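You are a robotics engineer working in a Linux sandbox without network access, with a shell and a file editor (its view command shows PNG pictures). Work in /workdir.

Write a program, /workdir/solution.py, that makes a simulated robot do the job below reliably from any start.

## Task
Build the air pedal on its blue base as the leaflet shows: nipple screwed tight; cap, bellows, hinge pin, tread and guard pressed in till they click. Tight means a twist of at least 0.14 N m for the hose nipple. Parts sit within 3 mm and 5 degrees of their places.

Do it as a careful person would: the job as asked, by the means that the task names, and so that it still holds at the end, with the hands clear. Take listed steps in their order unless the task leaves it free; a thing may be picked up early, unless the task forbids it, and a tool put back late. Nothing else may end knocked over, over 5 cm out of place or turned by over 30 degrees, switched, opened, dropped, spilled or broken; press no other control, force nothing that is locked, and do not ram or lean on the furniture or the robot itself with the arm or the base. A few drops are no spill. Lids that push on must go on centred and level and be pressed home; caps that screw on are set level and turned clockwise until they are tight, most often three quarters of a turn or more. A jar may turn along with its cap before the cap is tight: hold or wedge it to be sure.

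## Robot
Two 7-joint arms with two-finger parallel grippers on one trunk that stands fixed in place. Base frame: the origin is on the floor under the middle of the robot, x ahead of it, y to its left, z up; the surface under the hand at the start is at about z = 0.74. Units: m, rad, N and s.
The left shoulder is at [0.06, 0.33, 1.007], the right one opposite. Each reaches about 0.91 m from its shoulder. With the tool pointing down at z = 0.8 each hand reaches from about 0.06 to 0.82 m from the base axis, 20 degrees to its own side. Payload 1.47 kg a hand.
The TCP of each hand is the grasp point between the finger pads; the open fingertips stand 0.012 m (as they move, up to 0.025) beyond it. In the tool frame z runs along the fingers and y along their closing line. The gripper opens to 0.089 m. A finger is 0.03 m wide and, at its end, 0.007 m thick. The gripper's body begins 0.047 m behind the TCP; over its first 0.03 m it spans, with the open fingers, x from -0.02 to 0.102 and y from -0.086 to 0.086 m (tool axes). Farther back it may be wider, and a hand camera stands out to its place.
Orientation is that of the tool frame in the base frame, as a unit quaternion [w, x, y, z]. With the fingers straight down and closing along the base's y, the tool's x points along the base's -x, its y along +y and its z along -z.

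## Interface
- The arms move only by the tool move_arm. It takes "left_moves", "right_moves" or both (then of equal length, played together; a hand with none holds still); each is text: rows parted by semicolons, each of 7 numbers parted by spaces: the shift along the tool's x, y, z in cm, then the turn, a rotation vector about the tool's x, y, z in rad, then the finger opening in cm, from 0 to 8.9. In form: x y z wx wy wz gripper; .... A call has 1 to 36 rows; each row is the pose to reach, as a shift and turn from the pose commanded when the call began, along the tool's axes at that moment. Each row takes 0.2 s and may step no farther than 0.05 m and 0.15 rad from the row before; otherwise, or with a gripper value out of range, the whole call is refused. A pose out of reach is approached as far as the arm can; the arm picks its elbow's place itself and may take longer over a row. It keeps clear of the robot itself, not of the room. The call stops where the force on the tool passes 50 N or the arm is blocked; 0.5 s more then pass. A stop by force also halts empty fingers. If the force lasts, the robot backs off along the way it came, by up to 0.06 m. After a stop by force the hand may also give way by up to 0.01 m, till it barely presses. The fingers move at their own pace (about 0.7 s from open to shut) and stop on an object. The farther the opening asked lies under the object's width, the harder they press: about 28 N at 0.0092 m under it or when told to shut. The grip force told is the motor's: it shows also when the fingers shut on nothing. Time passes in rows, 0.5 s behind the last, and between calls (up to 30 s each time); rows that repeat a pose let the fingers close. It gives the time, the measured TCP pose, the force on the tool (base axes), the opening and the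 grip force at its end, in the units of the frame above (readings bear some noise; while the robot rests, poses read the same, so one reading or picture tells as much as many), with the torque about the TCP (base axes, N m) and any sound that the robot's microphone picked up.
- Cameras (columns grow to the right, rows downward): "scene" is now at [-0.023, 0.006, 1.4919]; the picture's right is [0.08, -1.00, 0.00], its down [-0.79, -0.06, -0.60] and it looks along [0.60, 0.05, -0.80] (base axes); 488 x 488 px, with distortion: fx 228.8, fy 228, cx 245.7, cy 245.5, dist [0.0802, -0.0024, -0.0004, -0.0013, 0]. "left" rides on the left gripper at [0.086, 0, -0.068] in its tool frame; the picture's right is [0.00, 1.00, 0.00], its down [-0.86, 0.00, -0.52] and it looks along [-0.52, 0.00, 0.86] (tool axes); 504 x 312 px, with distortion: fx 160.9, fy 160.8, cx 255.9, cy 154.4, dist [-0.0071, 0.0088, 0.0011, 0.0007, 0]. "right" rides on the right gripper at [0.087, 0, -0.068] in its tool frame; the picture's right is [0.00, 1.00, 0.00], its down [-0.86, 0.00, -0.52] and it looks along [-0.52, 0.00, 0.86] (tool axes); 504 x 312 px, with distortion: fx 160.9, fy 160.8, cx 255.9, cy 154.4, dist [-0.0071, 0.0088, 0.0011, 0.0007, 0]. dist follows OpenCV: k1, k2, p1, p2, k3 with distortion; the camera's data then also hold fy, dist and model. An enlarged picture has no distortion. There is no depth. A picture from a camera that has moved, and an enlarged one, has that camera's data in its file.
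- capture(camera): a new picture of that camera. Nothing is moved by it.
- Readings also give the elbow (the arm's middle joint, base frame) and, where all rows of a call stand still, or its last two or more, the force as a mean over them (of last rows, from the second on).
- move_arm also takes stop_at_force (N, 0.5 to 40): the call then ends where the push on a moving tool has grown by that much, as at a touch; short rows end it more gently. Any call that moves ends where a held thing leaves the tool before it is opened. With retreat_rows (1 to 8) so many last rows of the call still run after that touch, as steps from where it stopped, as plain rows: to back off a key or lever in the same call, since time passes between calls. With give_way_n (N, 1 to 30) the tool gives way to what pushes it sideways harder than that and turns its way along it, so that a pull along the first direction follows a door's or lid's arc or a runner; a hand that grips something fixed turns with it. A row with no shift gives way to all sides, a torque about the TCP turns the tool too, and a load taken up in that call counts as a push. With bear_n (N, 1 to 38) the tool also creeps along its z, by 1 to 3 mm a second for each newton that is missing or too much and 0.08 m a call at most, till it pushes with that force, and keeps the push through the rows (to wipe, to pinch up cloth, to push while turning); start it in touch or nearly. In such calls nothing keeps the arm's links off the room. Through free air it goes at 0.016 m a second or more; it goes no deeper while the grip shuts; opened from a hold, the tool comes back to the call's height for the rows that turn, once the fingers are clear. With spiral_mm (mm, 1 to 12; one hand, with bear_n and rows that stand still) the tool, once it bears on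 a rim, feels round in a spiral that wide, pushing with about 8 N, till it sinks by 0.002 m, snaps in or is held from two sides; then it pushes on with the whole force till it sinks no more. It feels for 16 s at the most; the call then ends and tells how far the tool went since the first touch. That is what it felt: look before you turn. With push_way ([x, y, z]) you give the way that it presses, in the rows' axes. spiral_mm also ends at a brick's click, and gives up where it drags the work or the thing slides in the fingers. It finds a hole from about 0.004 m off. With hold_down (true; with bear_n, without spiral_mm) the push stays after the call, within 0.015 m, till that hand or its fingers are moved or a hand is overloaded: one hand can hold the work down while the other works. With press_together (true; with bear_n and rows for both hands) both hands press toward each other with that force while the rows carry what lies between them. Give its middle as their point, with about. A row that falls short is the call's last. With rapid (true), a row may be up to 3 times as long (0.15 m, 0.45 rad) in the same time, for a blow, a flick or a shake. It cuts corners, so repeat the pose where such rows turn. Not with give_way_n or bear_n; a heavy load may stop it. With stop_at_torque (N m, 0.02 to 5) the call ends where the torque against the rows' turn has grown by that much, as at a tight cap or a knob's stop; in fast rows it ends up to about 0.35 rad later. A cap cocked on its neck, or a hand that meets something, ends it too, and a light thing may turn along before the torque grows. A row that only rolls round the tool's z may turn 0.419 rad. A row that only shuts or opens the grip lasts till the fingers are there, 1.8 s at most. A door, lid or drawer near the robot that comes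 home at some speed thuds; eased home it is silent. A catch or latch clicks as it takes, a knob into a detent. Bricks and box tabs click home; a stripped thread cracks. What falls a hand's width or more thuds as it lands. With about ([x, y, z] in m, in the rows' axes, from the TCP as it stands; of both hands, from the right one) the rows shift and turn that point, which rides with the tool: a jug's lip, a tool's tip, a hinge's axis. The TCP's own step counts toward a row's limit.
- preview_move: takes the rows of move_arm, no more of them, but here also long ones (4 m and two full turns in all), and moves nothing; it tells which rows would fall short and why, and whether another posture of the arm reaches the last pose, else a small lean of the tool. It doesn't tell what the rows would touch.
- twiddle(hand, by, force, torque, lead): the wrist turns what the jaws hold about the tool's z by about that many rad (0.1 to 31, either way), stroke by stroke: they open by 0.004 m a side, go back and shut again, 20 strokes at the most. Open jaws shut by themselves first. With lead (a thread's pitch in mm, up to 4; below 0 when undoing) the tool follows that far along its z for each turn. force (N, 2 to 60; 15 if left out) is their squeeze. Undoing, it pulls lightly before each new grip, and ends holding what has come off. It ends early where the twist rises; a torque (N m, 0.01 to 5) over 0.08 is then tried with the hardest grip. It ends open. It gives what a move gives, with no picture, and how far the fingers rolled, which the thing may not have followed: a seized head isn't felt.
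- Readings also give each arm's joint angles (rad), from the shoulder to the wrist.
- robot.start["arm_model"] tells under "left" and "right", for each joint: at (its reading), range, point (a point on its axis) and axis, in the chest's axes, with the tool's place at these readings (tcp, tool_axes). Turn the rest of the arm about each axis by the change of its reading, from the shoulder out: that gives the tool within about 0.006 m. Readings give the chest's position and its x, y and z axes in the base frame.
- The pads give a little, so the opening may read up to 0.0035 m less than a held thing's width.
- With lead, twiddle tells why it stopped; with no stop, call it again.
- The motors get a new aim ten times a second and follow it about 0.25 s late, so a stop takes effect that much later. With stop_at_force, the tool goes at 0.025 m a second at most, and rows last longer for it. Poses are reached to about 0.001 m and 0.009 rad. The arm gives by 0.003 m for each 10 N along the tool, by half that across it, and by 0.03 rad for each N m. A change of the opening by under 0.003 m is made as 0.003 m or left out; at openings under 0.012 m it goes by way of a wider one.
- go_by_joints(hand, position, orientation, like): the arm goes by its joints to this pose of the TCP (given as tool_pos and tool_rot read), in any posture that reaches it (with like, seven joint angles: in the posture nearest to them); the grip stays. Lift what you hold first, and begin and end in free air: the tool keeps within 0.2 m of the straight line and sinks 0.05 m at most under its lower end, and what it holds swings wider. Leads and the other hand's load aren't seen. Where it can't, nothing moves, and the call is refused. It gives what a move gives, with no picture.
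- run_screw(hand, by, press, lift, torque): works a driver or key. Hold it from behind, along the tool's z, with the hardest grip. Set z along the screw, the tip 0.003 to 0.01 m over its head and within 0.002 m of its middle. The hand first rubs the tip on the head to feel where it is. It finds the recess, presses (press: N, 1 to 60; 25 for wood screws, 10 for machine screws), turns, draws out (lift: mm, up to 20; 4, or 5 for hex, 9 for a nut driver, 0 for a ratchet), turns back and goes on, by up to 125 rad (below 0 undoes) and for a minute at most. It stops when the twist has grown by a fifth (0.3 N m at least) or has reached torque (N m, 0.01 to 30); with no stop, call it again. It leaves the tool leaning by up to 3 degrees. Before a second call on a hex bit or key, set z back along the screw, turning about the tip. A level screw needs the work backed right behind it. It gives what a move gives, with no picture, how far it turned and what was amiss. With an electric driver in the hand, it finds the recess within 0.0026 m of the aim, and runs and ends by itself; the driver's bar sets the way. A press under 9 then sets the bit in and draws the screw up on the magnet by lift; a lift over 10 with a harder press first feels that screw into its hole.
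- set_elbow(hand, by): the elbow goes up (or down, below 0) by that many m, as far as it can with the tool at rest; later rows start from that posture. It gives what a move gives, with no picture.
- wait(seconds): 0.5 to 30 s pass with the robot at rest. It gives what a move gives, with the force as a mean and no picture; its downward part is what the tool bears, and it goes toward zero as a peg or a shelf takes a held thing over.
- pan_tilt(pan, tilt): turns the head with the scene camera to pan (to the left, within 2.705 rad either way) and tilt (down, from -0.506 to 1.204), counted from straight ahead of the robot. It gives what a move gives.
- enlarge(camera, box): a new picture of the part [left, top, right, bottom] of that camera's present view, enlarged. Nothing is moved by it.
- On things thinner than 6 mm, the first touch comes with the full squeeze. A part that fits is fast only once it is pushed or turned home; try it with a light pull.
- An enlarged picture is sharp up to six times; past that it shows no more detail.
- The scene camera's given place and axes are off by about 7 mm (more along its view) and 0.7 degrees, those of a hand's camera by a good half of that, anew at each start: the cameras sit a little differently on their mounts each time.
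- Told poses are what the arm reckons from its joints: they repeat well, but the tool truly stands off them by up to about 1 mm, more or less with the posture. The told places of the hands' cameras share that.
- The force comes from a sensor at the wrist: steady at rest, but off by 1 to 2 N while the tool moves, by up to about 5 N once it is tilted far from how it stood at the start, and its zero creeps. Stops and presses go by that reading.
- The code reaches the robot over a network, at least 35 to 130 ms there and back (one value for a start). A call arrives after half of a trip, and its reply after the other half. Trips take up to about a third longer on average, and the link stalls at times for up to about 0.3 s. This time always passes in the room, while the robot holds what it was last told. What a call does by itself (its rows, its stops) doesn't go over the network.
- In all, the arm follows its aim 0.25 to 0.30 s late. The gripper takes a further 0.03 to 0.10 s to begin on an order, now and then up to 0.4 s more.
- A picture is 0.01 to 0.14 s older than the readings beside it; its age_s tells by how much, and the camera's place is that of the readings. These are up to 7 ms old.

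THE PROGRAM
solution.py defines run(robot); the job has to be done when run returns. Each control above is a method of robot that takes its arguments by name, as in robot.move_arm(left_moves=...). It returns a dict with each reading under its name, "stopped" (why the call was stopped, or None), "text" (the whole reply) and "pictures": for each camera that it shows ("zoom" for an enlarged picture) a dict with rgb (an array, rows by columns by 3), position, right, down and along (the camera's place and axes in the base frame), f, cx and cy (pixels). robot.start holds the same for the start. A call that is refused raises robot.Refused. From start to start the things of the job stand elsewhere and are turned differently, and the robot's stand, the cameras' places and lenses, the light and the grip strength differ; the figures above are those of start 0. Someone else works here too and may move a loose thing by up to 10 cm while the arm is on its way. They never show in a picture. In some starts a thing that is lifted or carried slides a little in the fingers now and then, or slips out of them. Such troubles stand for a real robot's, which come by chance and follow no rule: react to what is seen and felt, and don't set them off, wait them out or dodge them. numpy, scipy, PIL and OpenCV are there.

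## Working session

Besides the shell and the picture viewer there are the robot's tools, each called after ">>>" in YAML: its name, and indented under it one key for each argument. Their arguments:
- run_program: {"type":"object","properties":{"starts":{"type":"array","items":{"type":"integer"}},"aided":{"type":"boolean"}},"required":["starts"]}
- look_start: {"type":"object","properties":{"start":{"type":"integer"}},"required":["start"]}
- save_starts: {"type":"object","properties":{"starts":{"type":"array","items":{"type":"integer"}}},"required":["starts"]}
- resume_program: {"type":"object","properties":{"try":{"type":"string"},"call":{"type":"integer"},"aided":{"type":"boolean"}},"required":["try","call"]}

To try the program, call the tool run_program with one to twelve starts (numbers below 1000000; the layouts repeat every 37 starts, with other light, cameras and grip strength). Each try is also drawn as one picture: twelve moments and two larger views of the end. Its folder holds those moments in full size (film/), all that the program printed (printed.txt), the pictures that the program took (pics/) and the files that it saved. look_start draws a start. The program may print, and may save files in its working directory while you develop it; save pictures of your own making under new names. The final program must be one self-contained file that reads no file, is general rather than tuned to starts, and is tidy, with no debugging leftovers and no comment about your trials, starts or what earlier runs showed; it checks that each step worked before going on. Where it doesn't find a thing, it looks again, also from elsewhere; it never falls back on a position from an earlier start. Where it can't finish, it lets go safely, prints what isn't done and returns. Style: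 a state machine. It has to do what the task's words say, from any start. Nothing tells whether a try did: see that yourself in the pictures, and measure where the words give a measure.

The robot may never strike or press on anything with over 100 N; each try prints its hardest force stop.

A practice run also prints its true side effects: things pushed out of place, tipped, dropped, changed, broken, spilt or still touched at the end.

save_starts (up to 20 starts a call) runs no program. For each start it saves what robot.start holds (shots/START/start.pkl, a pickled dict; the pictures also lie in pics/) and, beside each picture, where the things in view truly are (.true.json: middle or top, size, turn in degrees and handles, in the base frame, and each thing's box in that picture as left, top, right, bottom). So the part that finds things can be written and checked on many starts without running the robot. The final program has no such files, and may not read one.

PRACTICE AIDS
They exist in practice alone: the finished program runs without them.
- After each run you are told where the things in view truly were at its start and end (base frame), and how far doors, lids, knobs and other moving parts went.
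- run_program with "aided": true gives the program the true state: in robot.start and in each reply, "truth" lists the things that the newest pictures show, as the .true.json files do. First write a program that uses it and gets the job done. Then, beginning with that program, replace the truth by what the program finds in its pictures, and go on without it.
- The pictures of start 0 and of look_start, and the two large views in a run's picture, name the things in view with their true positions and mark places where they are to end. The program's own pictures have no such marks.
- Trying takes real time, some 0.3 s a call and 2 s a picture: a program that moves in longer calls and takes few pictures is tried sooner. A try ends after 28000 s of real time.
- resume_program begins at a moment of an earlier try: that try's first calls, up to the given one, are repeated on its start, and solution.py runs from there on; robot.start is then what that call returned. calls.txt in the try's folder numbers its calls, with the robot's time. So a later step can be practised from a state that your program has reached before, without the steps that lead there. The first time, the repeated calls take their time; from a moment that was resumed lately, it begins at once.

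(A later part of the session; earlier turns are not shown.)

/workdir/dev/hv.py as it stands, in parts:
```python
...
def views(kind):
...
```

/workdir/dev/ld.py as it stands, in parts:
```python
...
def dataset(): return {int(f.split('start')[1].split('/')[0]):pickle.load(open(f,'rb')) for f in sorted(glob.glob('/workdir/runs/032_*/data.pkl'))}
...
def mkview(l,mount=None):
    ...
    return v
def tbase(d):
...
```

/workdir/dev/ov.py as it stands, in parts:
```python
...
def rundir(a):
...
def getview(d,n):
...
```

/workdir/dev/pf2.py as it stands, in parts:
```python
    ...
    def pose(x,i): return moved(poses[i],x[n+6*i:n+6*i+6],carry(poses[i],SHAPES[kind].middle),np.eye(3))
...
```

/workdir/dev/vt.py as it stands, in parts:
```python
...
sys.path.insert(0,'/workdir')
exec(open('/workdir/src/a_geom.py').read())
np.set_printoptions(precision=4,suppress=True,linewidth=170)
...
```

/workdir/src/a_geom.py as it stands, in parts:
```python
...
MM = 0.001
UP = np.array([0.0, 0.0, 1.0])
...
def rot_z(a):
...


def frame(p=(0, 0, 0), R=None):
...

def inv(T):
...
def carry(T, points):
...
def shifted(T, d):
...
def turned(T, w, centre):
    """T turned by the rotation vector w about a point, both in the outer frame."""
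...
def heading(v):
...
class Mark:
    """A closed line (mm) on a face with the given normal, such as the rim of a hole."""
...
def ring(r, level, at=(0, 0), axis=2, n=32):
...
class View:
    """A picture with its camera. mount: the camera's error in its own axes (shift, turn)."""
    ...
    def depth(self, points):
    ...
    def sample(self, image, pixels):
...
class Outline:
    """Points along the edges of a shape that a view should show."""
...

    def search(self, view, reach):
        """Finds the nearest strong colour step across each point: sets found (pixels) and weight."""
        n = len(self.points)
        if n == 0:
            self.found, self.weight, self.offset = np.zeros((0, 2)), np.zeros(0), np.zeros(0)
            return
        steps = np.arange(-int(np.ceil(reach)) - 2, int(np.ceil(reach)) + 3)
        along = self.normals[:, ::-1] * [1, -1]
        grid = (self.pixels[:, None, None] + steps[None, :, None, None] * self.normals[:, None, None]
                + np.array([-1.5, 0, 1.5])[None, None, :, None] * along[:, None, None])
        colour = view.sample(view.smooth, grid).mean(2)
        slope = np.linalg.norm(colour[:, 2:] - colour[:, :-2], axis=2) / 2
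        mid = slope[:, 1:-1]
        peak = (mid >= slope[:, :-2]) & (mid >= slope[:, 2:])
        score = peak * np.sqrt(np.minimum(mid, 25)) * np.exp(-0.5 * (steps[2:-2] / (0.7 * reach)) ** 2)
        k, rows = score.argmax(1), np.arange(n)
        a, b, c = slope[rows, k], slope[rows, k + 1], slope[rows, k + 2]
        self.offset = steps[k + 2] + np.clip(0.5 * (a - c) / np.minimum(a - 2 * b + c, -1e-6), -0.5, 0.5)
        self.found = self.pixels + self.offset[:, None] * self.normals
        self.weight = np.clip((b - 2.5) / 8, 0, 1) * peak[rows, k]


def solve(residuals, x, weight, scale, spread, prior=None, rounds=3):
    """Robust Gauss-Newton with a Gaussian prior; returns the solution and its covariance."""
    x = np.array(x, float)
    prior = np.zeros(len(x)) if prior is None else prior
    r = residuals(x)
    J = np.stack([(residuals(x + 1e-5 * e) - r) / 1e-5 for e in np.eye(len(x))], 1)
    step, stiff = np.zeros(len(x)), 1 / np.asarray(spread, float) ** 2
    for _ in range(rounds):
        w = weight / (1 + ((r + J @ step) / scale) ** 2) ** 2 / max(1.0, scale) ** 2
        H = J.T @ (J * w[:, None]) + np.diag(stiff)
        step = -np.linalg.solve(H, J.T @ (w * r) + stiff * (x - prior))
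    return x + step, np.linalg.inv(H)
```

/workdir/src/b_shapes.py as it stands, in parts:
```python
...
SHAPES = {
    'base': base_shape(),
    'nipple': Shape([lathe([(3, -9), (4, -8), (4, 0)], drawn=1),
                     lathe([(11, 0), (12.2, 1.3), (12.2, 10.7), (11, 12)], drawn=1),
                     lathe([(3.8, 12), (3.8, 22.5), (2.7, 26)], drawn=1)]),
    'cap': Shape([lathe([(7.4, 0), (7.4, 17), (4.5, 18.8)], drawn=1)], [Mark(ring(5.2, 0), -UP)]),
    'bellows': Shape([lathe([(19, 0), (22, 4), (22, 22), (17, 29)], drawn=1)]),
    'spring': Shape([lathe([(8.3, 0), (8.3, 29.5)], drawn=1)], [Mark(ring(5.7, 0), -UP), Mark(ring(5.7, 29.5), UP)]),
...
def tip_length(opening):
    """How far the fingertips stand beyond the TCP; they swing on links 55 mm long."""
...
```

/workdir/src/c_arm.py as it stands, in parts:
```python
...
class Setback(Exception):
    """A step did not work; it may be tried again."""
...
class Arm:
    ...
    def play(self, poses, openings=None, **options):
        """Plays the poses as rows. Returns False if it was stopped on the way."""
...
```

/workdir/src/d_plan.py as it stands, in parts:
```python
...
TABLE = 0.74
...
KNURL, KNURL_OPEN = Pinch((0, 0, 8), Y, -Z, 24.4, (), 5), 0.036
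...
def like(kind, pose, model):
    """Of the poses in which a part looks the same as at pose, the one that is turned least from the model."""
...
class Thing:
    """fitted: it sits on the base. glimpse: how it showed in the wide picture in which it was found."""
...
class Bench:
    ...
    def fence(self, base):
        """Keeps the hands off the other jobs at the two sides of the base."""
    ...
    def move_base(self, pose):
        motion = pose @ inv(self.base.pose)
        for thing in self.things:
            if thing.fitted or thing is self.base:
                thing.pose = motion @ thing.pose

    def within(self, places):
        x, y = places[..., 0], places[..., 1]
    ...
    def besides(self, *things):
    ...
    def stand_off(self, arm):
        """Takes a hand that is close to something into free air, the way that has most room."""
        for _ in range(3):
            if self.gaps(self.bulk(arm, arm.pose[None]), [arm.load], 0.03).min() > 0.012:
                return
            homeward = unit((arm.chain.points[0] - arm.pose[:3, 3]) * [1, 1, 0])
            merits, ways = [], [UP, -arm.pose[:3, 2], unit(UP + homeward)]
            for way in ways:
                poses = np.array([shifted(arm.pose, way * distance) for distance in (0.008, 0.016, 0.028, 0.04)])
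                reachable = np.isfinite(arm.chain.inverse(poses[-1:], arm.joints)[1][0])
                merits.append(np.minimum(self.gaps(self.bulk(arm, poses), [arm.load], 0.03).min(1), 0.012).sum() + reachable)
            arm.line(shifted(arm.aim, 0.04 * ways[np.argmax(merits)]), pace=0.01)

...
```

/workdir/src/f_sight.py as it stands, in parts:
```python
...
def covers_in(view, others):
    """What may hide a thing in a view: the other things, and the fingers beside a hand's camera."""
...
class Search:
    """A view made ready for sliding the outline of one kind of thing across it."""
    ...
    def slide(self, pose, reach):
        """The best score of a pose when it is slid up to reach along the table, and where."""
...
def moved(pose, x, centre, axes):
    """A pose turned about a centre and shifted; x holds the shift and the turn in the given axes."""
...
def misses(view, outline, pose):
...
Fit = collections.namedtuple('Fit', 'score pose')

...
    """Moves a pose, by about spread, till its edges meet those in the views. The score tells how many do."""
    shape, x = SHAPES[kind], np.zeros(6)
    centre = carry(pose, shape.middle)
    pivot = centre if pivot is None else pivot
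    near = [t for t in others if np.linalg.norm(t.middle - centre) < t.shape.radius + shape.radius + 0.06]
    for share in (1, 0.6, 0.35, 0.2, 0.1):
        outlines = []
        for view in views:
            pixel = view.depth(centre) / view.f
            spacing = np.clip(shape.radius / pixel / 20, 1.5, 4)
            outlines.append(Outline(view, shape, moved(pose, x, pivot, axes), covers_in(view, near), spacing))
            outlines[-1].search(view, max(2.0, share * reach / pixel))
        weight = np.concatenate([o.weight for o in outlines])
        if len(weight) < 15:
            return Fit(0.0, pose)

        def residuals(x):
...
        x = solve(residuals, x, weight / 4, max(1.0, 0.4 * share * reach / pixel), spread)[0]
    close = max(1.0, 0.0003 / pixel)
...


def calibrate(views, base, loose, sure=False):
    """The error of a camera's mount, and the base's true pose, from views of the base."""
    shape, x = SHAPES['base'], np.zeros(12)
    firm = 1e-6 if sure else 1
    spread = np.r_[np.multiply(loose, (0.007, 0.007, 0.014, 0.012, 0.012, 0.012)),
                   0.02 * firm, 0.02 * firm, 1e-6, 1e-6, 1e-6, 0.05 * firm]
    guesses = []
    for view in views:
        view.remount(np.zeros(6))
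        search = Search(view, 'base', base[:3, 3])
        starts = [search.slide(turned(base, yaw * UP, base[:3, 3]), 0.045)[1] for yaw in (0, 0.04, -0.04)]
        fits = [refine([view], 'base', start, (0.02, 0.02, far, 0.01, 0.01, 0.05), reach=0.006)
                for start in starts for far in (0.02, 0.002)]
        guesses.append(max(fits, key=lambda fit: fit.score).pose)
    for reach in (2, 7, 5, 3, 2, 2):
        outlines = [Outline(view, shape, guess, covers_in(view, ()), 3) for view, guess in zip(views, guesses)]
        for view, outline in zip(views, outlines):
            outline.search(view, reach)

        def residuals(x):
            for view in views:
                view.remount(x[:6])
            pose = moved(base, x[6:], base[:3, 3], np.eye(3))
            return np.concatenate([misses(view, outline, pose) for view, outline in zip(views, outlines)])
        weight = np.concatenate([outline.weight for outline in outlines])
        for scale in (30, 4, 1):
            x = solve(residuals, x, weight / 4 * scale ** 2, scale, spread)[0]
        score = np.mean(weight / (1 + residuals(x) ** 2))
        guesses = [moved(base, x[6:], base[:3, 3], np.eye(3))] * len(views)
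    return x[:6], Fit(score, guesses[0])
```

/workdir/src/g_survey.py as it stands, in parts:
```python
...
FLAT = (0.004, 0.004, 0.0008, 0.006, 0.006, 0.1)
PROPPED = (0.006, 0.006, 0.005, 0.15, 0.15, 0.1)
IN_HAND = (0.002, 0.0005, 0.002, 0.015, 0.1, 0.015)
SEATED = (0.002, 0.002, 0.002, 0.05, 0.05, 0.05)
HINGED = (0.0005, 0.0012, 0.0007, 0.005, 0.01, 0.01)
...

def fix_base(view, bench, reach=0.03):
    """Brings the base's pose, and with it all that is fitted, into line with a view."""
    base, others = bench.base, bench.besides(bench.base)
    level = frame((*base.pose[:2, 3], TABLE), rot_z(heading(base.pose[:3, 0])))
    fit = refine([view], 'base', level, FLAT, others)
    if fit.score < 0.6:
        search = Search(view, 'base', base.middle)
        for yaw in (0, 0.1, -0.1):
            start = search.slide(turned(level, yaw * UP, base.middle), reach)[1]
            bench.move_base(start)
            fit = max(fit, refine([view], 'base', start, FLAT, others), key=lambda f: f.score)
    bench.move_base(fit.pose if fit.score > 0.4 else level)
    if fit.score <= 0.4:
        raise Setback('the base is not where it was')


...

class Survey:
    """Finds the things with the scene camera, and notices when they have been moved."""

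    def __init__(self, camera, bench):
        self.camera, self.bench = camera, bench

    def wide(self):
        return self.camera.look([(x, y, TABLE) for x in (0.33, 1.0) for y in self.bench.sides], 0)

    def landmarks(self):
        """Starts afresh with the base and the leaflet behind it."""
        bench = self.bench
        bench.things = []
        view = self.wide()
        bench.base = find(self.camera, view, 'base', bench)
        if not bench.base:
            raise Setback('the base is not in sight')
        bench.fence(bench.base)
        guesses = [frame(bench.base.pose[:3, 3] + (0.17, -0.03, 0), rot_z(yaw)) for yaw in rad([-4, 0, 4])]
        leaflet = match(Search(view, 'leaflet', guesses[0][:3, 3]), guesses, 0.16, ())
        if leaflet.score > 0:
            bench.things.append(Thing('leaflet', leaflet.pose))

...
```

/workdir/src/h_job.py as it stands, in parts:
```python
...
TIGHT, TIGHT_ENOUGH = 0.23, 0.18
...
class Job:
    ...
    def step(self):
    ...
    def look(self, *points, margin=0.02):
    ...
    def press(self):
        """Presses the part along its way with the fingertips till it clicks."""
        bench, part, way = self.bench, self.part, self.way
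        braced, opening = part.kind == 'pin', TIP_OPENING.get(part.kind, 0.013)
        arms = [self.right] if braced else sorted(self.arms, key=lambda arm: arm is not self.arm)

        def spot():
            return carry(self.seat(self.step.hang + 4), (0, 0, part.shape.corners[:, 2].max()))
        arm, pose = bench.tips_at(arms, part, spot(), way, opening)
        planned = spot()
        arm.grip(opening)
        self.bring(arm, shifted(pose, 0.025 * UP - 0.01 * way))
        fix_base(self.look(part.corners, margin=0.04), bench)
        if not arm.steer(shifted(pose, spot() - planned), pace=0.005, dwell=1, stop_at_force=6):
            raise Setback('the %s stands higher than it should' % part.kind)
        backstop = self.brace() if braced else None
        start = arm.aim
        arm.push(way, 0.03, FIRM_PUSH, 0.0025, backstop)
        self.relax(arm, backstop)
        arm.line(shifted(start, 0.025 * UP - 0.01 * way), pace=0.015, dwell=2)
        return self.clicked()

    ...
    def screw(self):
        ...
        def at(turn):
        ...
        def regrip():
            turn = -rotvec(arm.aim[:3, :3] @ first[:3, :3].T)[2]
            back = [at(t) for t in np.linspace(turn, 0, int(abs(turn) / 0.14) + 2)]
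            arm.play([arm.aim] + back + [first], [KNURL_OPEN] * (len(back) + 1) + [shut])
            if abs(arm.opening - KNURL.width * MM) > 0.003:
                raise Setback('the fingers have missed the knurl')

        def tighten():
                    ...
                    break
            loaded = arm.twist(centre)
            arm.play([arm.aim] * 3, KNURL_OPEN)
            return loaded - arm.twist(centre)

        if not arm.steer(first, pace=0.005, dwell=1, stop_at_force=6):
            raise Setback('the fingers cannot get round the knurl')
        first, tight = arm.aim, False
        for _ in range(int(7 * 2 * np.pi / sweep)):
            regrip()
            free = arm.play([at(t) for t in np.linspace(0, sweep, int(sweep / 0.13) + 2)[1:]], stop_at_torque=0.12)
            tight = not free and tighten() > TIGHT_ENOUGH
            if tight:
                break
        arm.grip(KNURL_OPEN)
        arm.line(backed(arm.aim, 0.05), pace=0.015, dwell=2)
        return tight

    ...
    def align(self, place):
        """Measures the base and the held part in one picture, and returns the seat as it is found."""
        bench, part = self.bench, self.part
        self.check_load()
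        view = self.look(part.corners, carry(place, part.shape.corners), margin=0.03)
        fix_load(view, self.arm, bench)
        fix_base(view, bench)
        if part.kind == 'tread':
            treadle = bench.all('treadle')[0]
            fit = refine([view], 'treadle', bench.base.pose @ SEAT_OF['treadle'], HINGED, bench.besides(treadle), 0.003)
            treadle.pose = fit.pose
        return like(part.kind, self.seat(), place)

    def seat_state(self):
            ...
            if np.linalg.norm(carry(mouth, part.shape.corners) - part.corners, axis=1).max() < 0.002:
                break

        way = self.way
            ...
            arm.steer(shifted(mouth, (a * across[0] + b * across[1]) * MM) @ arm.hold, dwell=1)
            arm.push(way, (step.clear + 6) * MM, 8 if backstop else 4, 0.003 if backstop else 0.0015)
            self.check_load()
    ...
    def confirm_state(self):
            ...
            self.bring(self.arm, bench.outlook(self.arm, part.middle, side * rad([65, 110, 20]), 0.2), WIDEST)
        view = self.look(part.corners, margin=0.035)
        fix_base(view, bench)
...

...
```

```bash
cd /workdir; cp src/f_sight.py /tmp/f_old.py; cp src/a_geom.py /tmp/a_old.py; cat > dev/ed.py <<'E'
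def edit(path,pairs):
    path='/workdir/src/'+path
    s=open(path).read()
    for a,b in pairs:
        assert s.count(a)==1,(path,s.count(a),a)
        s=s.replace(a,b)
    open(path,'w').write(s)
def span(path,a,b,new):
    path='/workdir/src/'+path
    s=open(path).read(); i=s.index(a); j=s.index(b,i) if b else len(s)
    open(path,'w').write(s[:i]+new+s[j:])
E
python3 - <<'E'
exec(open('dev/ed.py').read())
span('a_geom.py','    def search(self, view, reach):','def solve(','''    def slopes(self, view, reach):
        """The steps in colour along each point's normal, out to reach (pixels) and one more, and where they peak."""
        steps = np.arange(-reach - 2, reach + 3)
        along = self.normals[:, ::-1] * [1, -1]
        grid = (self.pixels[:, None, None] + steps[None, :, None, None] * self.normals[:, None, None]
                + np.array([-1.5, 0, 1.5])[None, None, :, None] * along[:, None, None])
        colour = view.sample(view.smooth, grid).mean(2) if len(grid) else np.zeros((0, len(steps), 3))
        slope = np.linalg.norm(colour[:, 2:] - colour[:, :-2], axis=2) / 2
        mid = slope[:, 1:-1]
        return slope, (mid >= slope[:, :-2]) & (mid >= slope[:, 2:])

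    def search(self, view, reach):
        """Finds the nearest strong colour step across each point: sets found (pixels) and weight."""
        whole = int(np.ceil(reach))
        slope, peak = self.slopes(view, whole)
        steps = np.arange(-whole, whole + 1)
        score = peak * np.sqrt(np.minimum(slope[:, 1:-1], 25)) * np.exp(-0.5 * (steps / (0.7 * reach)) ** 2)
        k, rows = score.argmax(1), np.arange(len(score))
        a, b, c = slope[rows, k], slope[rows, k + 1], slope[rows, k + 2]
        offset = steps[k] + np.clip(0.5 * (a - c) / np.minimum(a - 2 * b + c, -1e-6), -0.5, 0.5)
        self.found = self.pixels + offset[:, None] * self.normals
        self.weight = strength(b) * peak[rows, k]


def strength(slope):
    return np.clip((slope - 2.5) / 8, 0, 1)


def derivative(function, x):
    value = function(x)
    return value, np.stack([(function(x + 1e-5 * e) - value) / 1e-5 for e in np.eye(len(x))], 1)


def anneal(edges, J, spread):
    """The x that puts most points on edges. Each row of edges runs along a point's normal; J @ x moves the points."""
    reach, random = edges.shape[1] // 2, np.random.default_rng(0)
    rows, steps = np.arange(len(J)), np.arange(-reach, reach + 1)
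    best, stray = np.zeros((1, J.shape[1])), reach / 2
    for blur in np.geomspace(max(1.0, reach / 7), 1.0, 4):
        stiffness = J.T @ J * (3 / len(J) / stray ** 2) + np.diag(np.power(spread, -2.0))
        scatter = random.standard_normal((1800, J.shape[1])) @ np.linalg.inv(np.linalg.cholesky(stiffness))
        tries = np.vstack([best, best[np.arange(1800) % len(best)] + scatter])
        near = np.max([np.roll(edges, k, 1) * np.exp(-0.5 * (k / blur) ** 2) for k in steps[np.abs(steps) < 2.5 * blur]], 0)
        near[:, [0, -1]] = 0
        score = near[rows, np.clip(np.rint(tries @ J.T).astype(int) + reach, 0, 2 * reach)].mean(1)
        best, stray = tries[np.argsort(0.008 * np.sum((tries / spread) ** 2, 1) - score)[:25]], blur
    return best[0]


''')
edit('a_geom.py',[("""    r = residuals(x)
    J = np.stack([(residuals(x + 1e-5 * e) - r) / 1e-5 for e in np.eye(len(x))], 1)
""","""    r, J = derivative(residuals, x)
"""),
("def solve(residuals, x, weight, scale, spread, prior=None, rounds=3):","def solve(residuals, x, weight, scale, spread):"),
("""    \"\"\"Robust Gauss-Newton with a Gaussian prior; returns the solution and its covariance.\"\"\"
    x = np.array(x, float)
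    prior = np.zeros(len(x)) if prior is None else prior
""","""    \"\"\"A robust Gauss-Newton step from x, with a Gaussian prior about zero.\"\"\"
"""),("range(rounds)","range(3)"),("stiff * (x - prior))","stiff * x)"),("    return x + step, np.linalg.inv(H)","    return x + step")])
span('f_sight.py','def refine(','def calibrate(','''def refine(views, kind, pose, spread, others=(), reach=0.004, axes=np.eye(3), pivot=None):
    """Moves a pose, by about spread, till its edges meet those in the views. The score tells how many do."""
    shape, x = SHAPES[kind], np.zeros(6)
    centre = carry(pose, shape.middle)
    pivot = centre if pivot is None else pivot
    near = [t for t in others if np.linalg.norm(t.middle - centre) < t.shape.radius + shape.radius + 0.06]
    pixel = min(view.depth(centre) / view.f for view in views)

    def residuals(x):
        return np.concatenate([misses(v, o, moved(pose, x, pivot, axes)) for v, o in zip(views, outlines)])
    for share in (1, 0.25, 0.18, 0.12, 0.08):
        spacing = np.clip(shape.radius / pixel / 20, 1.5, 4)
        outlines = [Outline(view, shape, moved(pose, x, pivot, axes), covers_in(view, near), spacing) for view in views]
        if sum(len(outline.points) for outline in outlines) < 15:
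            return Fit(0.0, pose)
        span = max(2.0, share * reach / pixel)
        if share == 1:
            edges = []
            for view, outline in zip(views, outlines):
                slope, peak = outline.slopes(view, int(span) + 2)
                edges.append(strength(slope[:, 1:-1]) * peak)
                outline.found = outline.pixels
            some = slice(None, None, len(np.vstack(edges)) // 300 + 1)
            x = anneal(np.vstack(edges)[some], derivative(residuals, x)[1][some], spread)
        else:
            for view, outline in zip(views, outlines):
                outline.search(view, span)
            weight = np.concatenate([outline.weight for outline in outlines])
            x = solve(residuals, x, weight / 4, max(1.0, 0.4 * span), spread)
    close = max(1.0, 0.0003 / pixel)
    return Fit(np.mean(weight / (1 + (residuals(x) / close) ** 2)), moved(pose, x, pivot, axes))


''')
edit('f_sight.py',[("scale, spread)[0]","scale, spread)")])
edit('d_plan.py',[("""        motion = pose @ inv(self.base.pose)
        for thing in self.things:
            if thing.fitted or thing is self.base:
                thing.pose = motion @ thing.pose
""","""        for thing in self.things:
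            if thing.fitted:
                thing.pose = pose @ np.linalg.solve(self.base.pose, thing.pose)
        self.base.pose = pose
""")])
E
cat > /tmp/a.py <<'E'
import sys; sys.argv=sys.argv[:1]
exec(open('/workdir/dev/ov.py').read())
d=rundir('33'); rng=np.random.default_rng(1); TB=frame((0.5936,0,TABLE))
for n in (26,27,28,29,30,36,37,38,45,46,47,55,56,57,60,65,66,67):
    v=getview(d,n); tag,kind,pose,others=[x for x in v.drawn if x[0]=='base'][0]; others=[Thing(*t) for t in others]; o=''; t0=time.time()
    for k in range(8):
        p=moved(TB,np.r_[rng.uniform(-4,4,2)*MM,0,0,0,rng.uniform(-0.03,0.03)],TB[:3,3],np.eye(3))
        f=refine([v],'base',p,FLAT,others,0.008); o+=' %.2f(%.1f %.1f %.1f)'%(f.score,*((f.pose[:2,3]-TB[:2,3])*1000),np.degrees(heading(f.pose[:3,0])))
    print(n,'%.2fs'%((time.time()-t0)/8),o)
E
python3 /tmp/a.py
```

```text
26 0.08s  0.93(-0.8 -0.9 0.2) 0.92(-0.8 -0.9 0.2) 0.92(-0.8 -0.9 0.2) 0.92(-0.8 -0.9 0.2) 0.92(-0.8 -0.9 0.2) 0.93(-0.8 -0.9 0.2) 0.93(-0.8 -0.9 0.2) 0.92(-0.8 -0.9 0.2)
27 0.09s  0.83(-1.1 -0.9 0.3) 0.83(-1.1 -1.0 0.3) 0.83(-1.1 -1.0 0.3) 0.83(-1.1 -1.0 0.3) 0.84(-1.1 -1.0 0.3) 0.83(-1.1 -1.0 0.3) 0.83(-1.1 -1.0 0.3) 0.84(-1.1 -1.0 0.3)
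28 0.08s  0.91(-0.9 -0.7 0.3) 0.91(-0.9 -0.7 0.3) 0.91(-0.9 -0.7 0.3) 0.91(-0.9 -0.7 0.3) 0.90(-0.9 -0.7 0.3) 0.91(-0.9 -0.7 0.3) 0.91(-0.9 -0.7 0.3) 0.92(-0.9 -0.7 0.3)
29 0.08s  0.87(-0.6 -0.5 0.2) 0.87(-0.6 -0.5 0.2) 0.87(-0.6 -0.5 0.2) 0.87(-0.6 -0.5 0.2) 0.87(-0.6 -0.5 0.2) 0.87(-0.6 -0.5 0.2) 0.87(-0.6 -0.5 0.2) 0.88(-0.6 -0.5 0.2)
30 0.07s  0.81(1.0 -0.3 0.1) 0.81(1.0 -0.3 0.0) 0.81(1.0 -0.3 0.0) 0.81(1.0 -0.3 0.1) 0.81(1.0 -0.3 0.1) 0.81(1.0 -0.3 0.1) 0.81(1.0 -0.3 0.1) 0.81(1.0 -0.3 0.1)
36 0.11s  0.86(-0.4 0.5 -0.4) 0.87(-0.4 0.5 -0.4) 0.86(-0.4 0.4 -0.3) 0.87(-0.4 0.4 -0.3) 0.86(-0.3 0.5 -0.3) 0.85(-0.3 0.5 -0.3) 0.86(-0.3 0.5 -0.3) 0.86(-0.4 0.4 -0.3)
37 0.13s  0.85(-0.3 0.4 -0.3) 0.84(-0.3 0.4 -0.3) 0.84(-0.4 0.4 -0.3) 0.84(-0.4 0.2 -0.2) 0.85(-0.4 0.4 -0.3) 0.85(-0.4 0.4 -0.3) 0.84(-0.4 0.4 -0.3) 0.85(-0.4 0.3 -0.3)
38 0.08s  0.93(-0.3 0.2 -0.3) 0.93(-0.3 0.2 -0.3) 0.93(-0.3 0.2 -0.3) 0.92(-0.3 0.2 -0.4) 0.94(-0.3 0.2 -0.3) 0.93(-0.3 0.2 -0.3) 0.93(-0.3 0.2 -0.3) 0.93(-0.3 0.2 -0.3)
45 0.08s  0.78(0.4 -1.0 -0.2) 0.78(0.4 -1.0 -0.2) 0.78(0.4 -1.0 -0.2) 0.78(0.4 -1.0 -0.2) 0.78(0.4 -1.0 -0.2) 0.78(0.4 -1.0 -0.2) 0.78(0.4 -1.0 -0.2) 0.78(0.4 -1.0 -0.2)
46 0.09s  0.77(-0.4 -1.1 0.1) 0.77(-0.4 -1.1 0.1) 0.77(-0.4 -1.1 0.1) 0.77(-0.4 -1.1 0.1) 0.77(-0.4 -1.1 0.1) 0.77(-0.4 -1.1 0.1) 0.77(-0.4 -1.1 0.1) 0.77(-0.4 -1.1 0.1)
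47 0.12s  0.73(0.1 -1.0 -0.1) 0.74(0.1 -1.0 -0.1) 0.73(0.1 -1.0 -0.1) 0.74(0.1 -1.0 -0.1) 0.73(0.1 -1.0 -0.1) 0.73(0.1 -1.0 -0.1) 0.73(0.1 -1.0 -0.1) 0.74(0.1 -1.0 -0.1)
55 0.10s  0.83(0.4 -1.1 0.0) 0.83(0.5 -1.1 0.0) 0.83(0.4 -1.1 0.0) 0.83(0.5 -1.1 0.0) 0.83(0.4 -1.1 0.0) 0.83(0.4 -1.2 0.0) 0.83(0.4 -1.1 0.0) 0.83(0.5 -1.1 0.0)
56 0.10s  0.81(0.5 -1.4 0.1) 0.81(0.5 -1.4 0.1) 0.81(0.5 -1.4 0.1) 0.81(0.5 -1.4 0.1) 0.81(0.5 -1.4 0.1) 0.81(0.5 -1.4 0.1) 0.81(0.5 -1.4 0.1) 0.81(0.5 -1.4 0.1)
57 0.10s  0.84(0.4 -1.0 0.1) 0.84(0.4 -1.0 0.1) 0.84(0.4 -1.0 0.1) 0.84(0.4 -1.0 0.1) 0.84(0.4 -1.0 0.1) 0.84(0.4 -1.0 0.1) 0.85(0.4 -1.0 0.1) 0.84(0.4 -1.0 0.1)
60 0.09s  0.78(0.2 -0.1 -0.0) 0.78(0.2 -0.1 -0.0) 0.78(0.2 -0.1 -0.0) 0.78(0.2 -0.1 -0.0) 0.78(0.2 -0.1 -0.0) 0.78(0.2 -0.1 -0.0) 0.78(0.2 -0.1 -0.0) 0.78(0.2 -0.1 -0.0)
65 0.11s  0.86(-0.2 0.1 0.1) 0.86(-0.2 0.1 0.1) 0.86(-0.2 0.1 0.1) 0.86(-0.2 0.1 0.1) 0.86(-0.2 0.1 0.1) 0.86(-0.2 0.1 0.1) 0.86(-0.2 0.1 0.1) 0.86(-0.2 0.1 0.1)
66 0.09s  0.88(-0.4 0.1 0.1) 0.87(-0.4 0.1 0.1) 0.88(-0.4 0.1 0.1) 0.87(-0.4 0.1 0.1) 0.88(-0.4 0.1 0.1) 0.88(-0.4 0.1 0.1) 0.87(-0.4 0.1 0.1) 0.88(-0.4 0.1 0.1)
67 0.08s  0.91(-0.2 0.3 0.0) 0.91(-0.2 0.3 0.0) 0.91(-0.2 0.3 0.0) 0.91(-0.2 0.3 0.0) 0.91(-0.2 0.3 0.0) 0.91(-0.2 0.3 0.0) 0.92(-0.2 0.3 0.0) 0.92(-0.2 0.3 0.0)
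```

```bash
cd /workdir; python3 - <<'E'
exec(open('dev/ed.py').read())
span('g_survey.py','def fix_base(','class Survey:','''def levelled(pose):
    return frame((*pose[:2, 3], TABLE), rot_z(heading(pose[:3, 0])))


def fix_base(view, bench, reach=0.03):
    """Brings the base's pose, and with it all that is fitted, into line with a view."""
    base, others = bench.base, bench.besides(bench.base)
    level = levelled(base.pose)
    fit = refine([view], 'base', level, FLAT, others, 0.007)
    if fit.score < 0.55:
        search = Search(view, 'base', base.middle)
        for yaw in (0, 0.12, -0.12):
            start = search.slide(turned(level, yaw * UP, base.middle), reach)[1]
            bench.move_base(start)
            fit = max(fit, refine([view], 'base', start, FLAT, others, 0.007), key=lambda f: f.score)
    bench.move_base(fit.pose if fit.score > 0.45 else level)
    if fit.score <= 0.45:
        raise Setback('the base is not where it was')


def fix_load(view, arm, bench):
    """Measures how a hand holds its load, which may have slid or swung between the pads."""
    thing, axes = arm.load, arm.pose[:3, :3]
    pads = carry(arm.pose, (0, 0, tip_length(arm.opening) - 0.008))

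    def fitted(start, spread, reach):
        return refine([view], thing.kind, start, spread, bench.besides(thing), reach, axes, pads)
    fit = fitted(thing.pose, IN_HAND, 0.004)
    if fit.score < 0.65:
        starts = [turned(thing.pose, swung * axes[:, 1], pads) for swung in (0, 0.35, -0.35)]
        slid = max((fitted(start, SLID, 0.010) for start in starts), key=lambda f: f.score)
        fit = slid if slid.score > fit.score + 0.12 else fit
    if fit.score < 0.35:
        raise Setback('the %s does not show between the fingers' % thing.kind)
    thing.pose = like(thing.kind, fit.pose, thing.pose)
    arm.hold = inv(thing.pose) @ arm.pose


''')
edit('g_survey.py',[("IN_HAND = (0.002, 0.0005, 0.002, 0.015, 0.1, 0.015)\n","IN_HAND = (0.0015, 0.0012, 0.0015, 0.012, 0.05, 0.012)\nSLID = (0.005, 0.0012, 0.005, 0.012, 0.15, 0.012)\n"),
("        bench.fence(bench.base)\n","        bench.move_base(levelled(bench.base.pose))\n        bench.fence(bench.base)\n")])
edit('b_shapes.py',[("(22, 22), (17, 29)], drawn=1)]),","(22, 22), (17, 29)], drawn=1)], [Mark(ring(17, 29), UP)]),")])
edit('f_sight.py',[("""        search = Search(view, 'base', base[:3, 3])
        starts = [search.slide(turned(base, yaw * UP, base[:3, 3]), 0.045)[1] for yaw in (0, 0.04, -0.04)]
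        fits = [refine([view], 'base', start, (0.02, 0.02, far, 0.01, 0.01, 0.05), reach=0.006)
                for start in starts for far in (0.02, 0.002)]
        guesses.append(max(fits, key=lambda fit: fit.score).pose)
""","""        start = Search(view, 'base', base[:3, 3]).slide(base, 0.045)[1]
        guesses.append(refine([view], 'base', start, (0.01, 0.01, 0.01, 0.01, 0.01, 0.04), reach=0.009).pose)
""")])
edit('h_job.py',[
("""            back = [at(t) for t in np.linspace(turn, 0, int(abs(turn) / 0.14) + 2)]
            arm.play([arm.aim] + back + [first], [KNURL_OPEN] * (len(back) + 1) + [shut])
""","""            back = [at(t) for t in np.linspace(turn, 0, int(abs(turn) / 0.4) + 2)]
            arm.play([arm.aim] + back + [first] * 2, [KNURL_OPEN] * (len(back) + 2) + [shut], rapid=True)
"""),
("""        for _ in range(int(7 * 2 * np.pi / sweep)):
            regrip()
            free = arm.play([at(t) for t in np.linspace(0, sweep, int(sweep / 0.13) + 2)[1:]], stop_at_torque=0.12)
            tight = not free and tighten() > TIGHT_ENOUGH
""","""        for turns in np.arange(0, 7, sweep / (2 * np.pi)):
            regrip()
            brisk = bool(turns < 2.5 and self.fastenings == 1)
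            rows = [at(t) for t in np.linspace(0, sweep, int(sweep / (0.3 if brisk else 0.13)) + 2)[1:]]
            tight = not arm.play(rows, stop_at_torque=0.12, rapid=brisk) and tighten() > TIGHT_ENOUGH
"""),
("carry(place, part.shape.corners), margin=0.03)","carry(place, part.shape.corners), margin=0.055)"),
("view = self.look(part.corners, margin=0.035)","view = self.look(part.corners, margin=0.05)"),
("8 if backstop else 4, 0.003 if backstop else 0.0015)","8 if backstop else 4, np.clip(step.clear / 8, 1.5, 3) * MM)"),
])
E
sed -i 's/fix_base(self.look(part.corners, margin=0.04), bench)/fix_base(self.look(part.corners, margin=0.055), bench)/' src/h_job.py
cat > /tmp/a.py <<'E'
import sys; sys.argv=sys.argv[:1]
exec(open('/workdir/dev/ov.py').read())
D=dataset()
for s,d in D.items():
    B=tbase(d); o=''
    for cam in ('left','right'):
        vs=[mkview(l) for l in d['log'] if l['tag']=='calib' and l['cam']==cam]
        if not vs: continue
        m,f=calibrate(vs,shifted(B,[0.008,-0.01,0]),0.55); o+=' %s %.2f %s'%(cam,f.score,((f.pose[:2,3]-B[:2,3])*1000).round(1))
    m,f=calibrate([View(d['log'][1]['data'])],B,1,True); print(s,o,'scene %.2f'%f.score,(m[:3]*1000).round(1),np.degrees(m[3:]).round(2))
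E
python3 /tmp/a.py; bash dev/mk.sh dev/z_debug.py
```

```text
3701  left 0.73 [0.2 0.4] right 0.75 [ 0.5 -0.1] scene 0.79 [-1.7 -1.5 13.7] [-0.17 -0.71 -0.58]
3702  left 0.78 [-0.7  0.2] right 0.71 [ 0.2 -0.3] scene 0.75 [ 1.   2.7 -5.3] [ 0.18 -0.51  0.37]
3707  left 0.79 [-0.3 -1.5] right 0.81 [-0.1 -1.8] scene 0.81 [ 1.3  0.  21.8] [ 0.55  0.36 -0.  ]
3709  left 0.75 [1.  0.3] right 0.76 [1.1 0.4] scene 0.80 [ 0.4  3.7 -4.9] [-0.2   0.32 -0.34]
3710  left 0.67 [-0.5  0.4] right 0.77 [-0.2  0.9] scene 0.79 [ -1.5   0.  -25.9] [ 0.5  -0.01  0.33]
3712  left 0.75 [ 0.5 -0.1] right 0.77 [-0.5 -0.3] scene 0.78 [ -1.   -2.1 -12.8] [0.91 0.18 0.15]
3717  left 0.77 [ 0.3 -0.4] right 0.78 [ 0.4 -1.2] scene 0.77 [0.9 0.8 4.8] [-0.09  0.26  0.05]
3721  left 0.75 [1.9 0.6] right 0.70 [ 0.7 -0.4] scene 0.78 [ 0.7 -4.7 -1.6] [ 0.38 -0.2  -0.28]
3723  left 0.77 [-0.1  0.2] right 0.76 [-0.6 -0.4] scene 0.81 [ 1.2 -1.8 -1.2] [-0.07  0.57  0.53]
3728  left 0.82 [0.5 1. ] right 0.77 [0.4 0.1] scene 0.78 [ -1.   -5.4 -12.7] [ 0.47 -0.47 -0.49]
3733  left 0.81 [1.4 0.1] right 0.74 [ 2.  -0.6] scene 0.78 [ -4.8  -3.  -16.3] [0.24 0.06 0.14]
3736  left 0.74 [-0.4  0.2] right 0.79 [-1.3  0.3] scene 0.78 [ 3.4 -1.  13.9] [-0.26  0.29 -0.33]
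```

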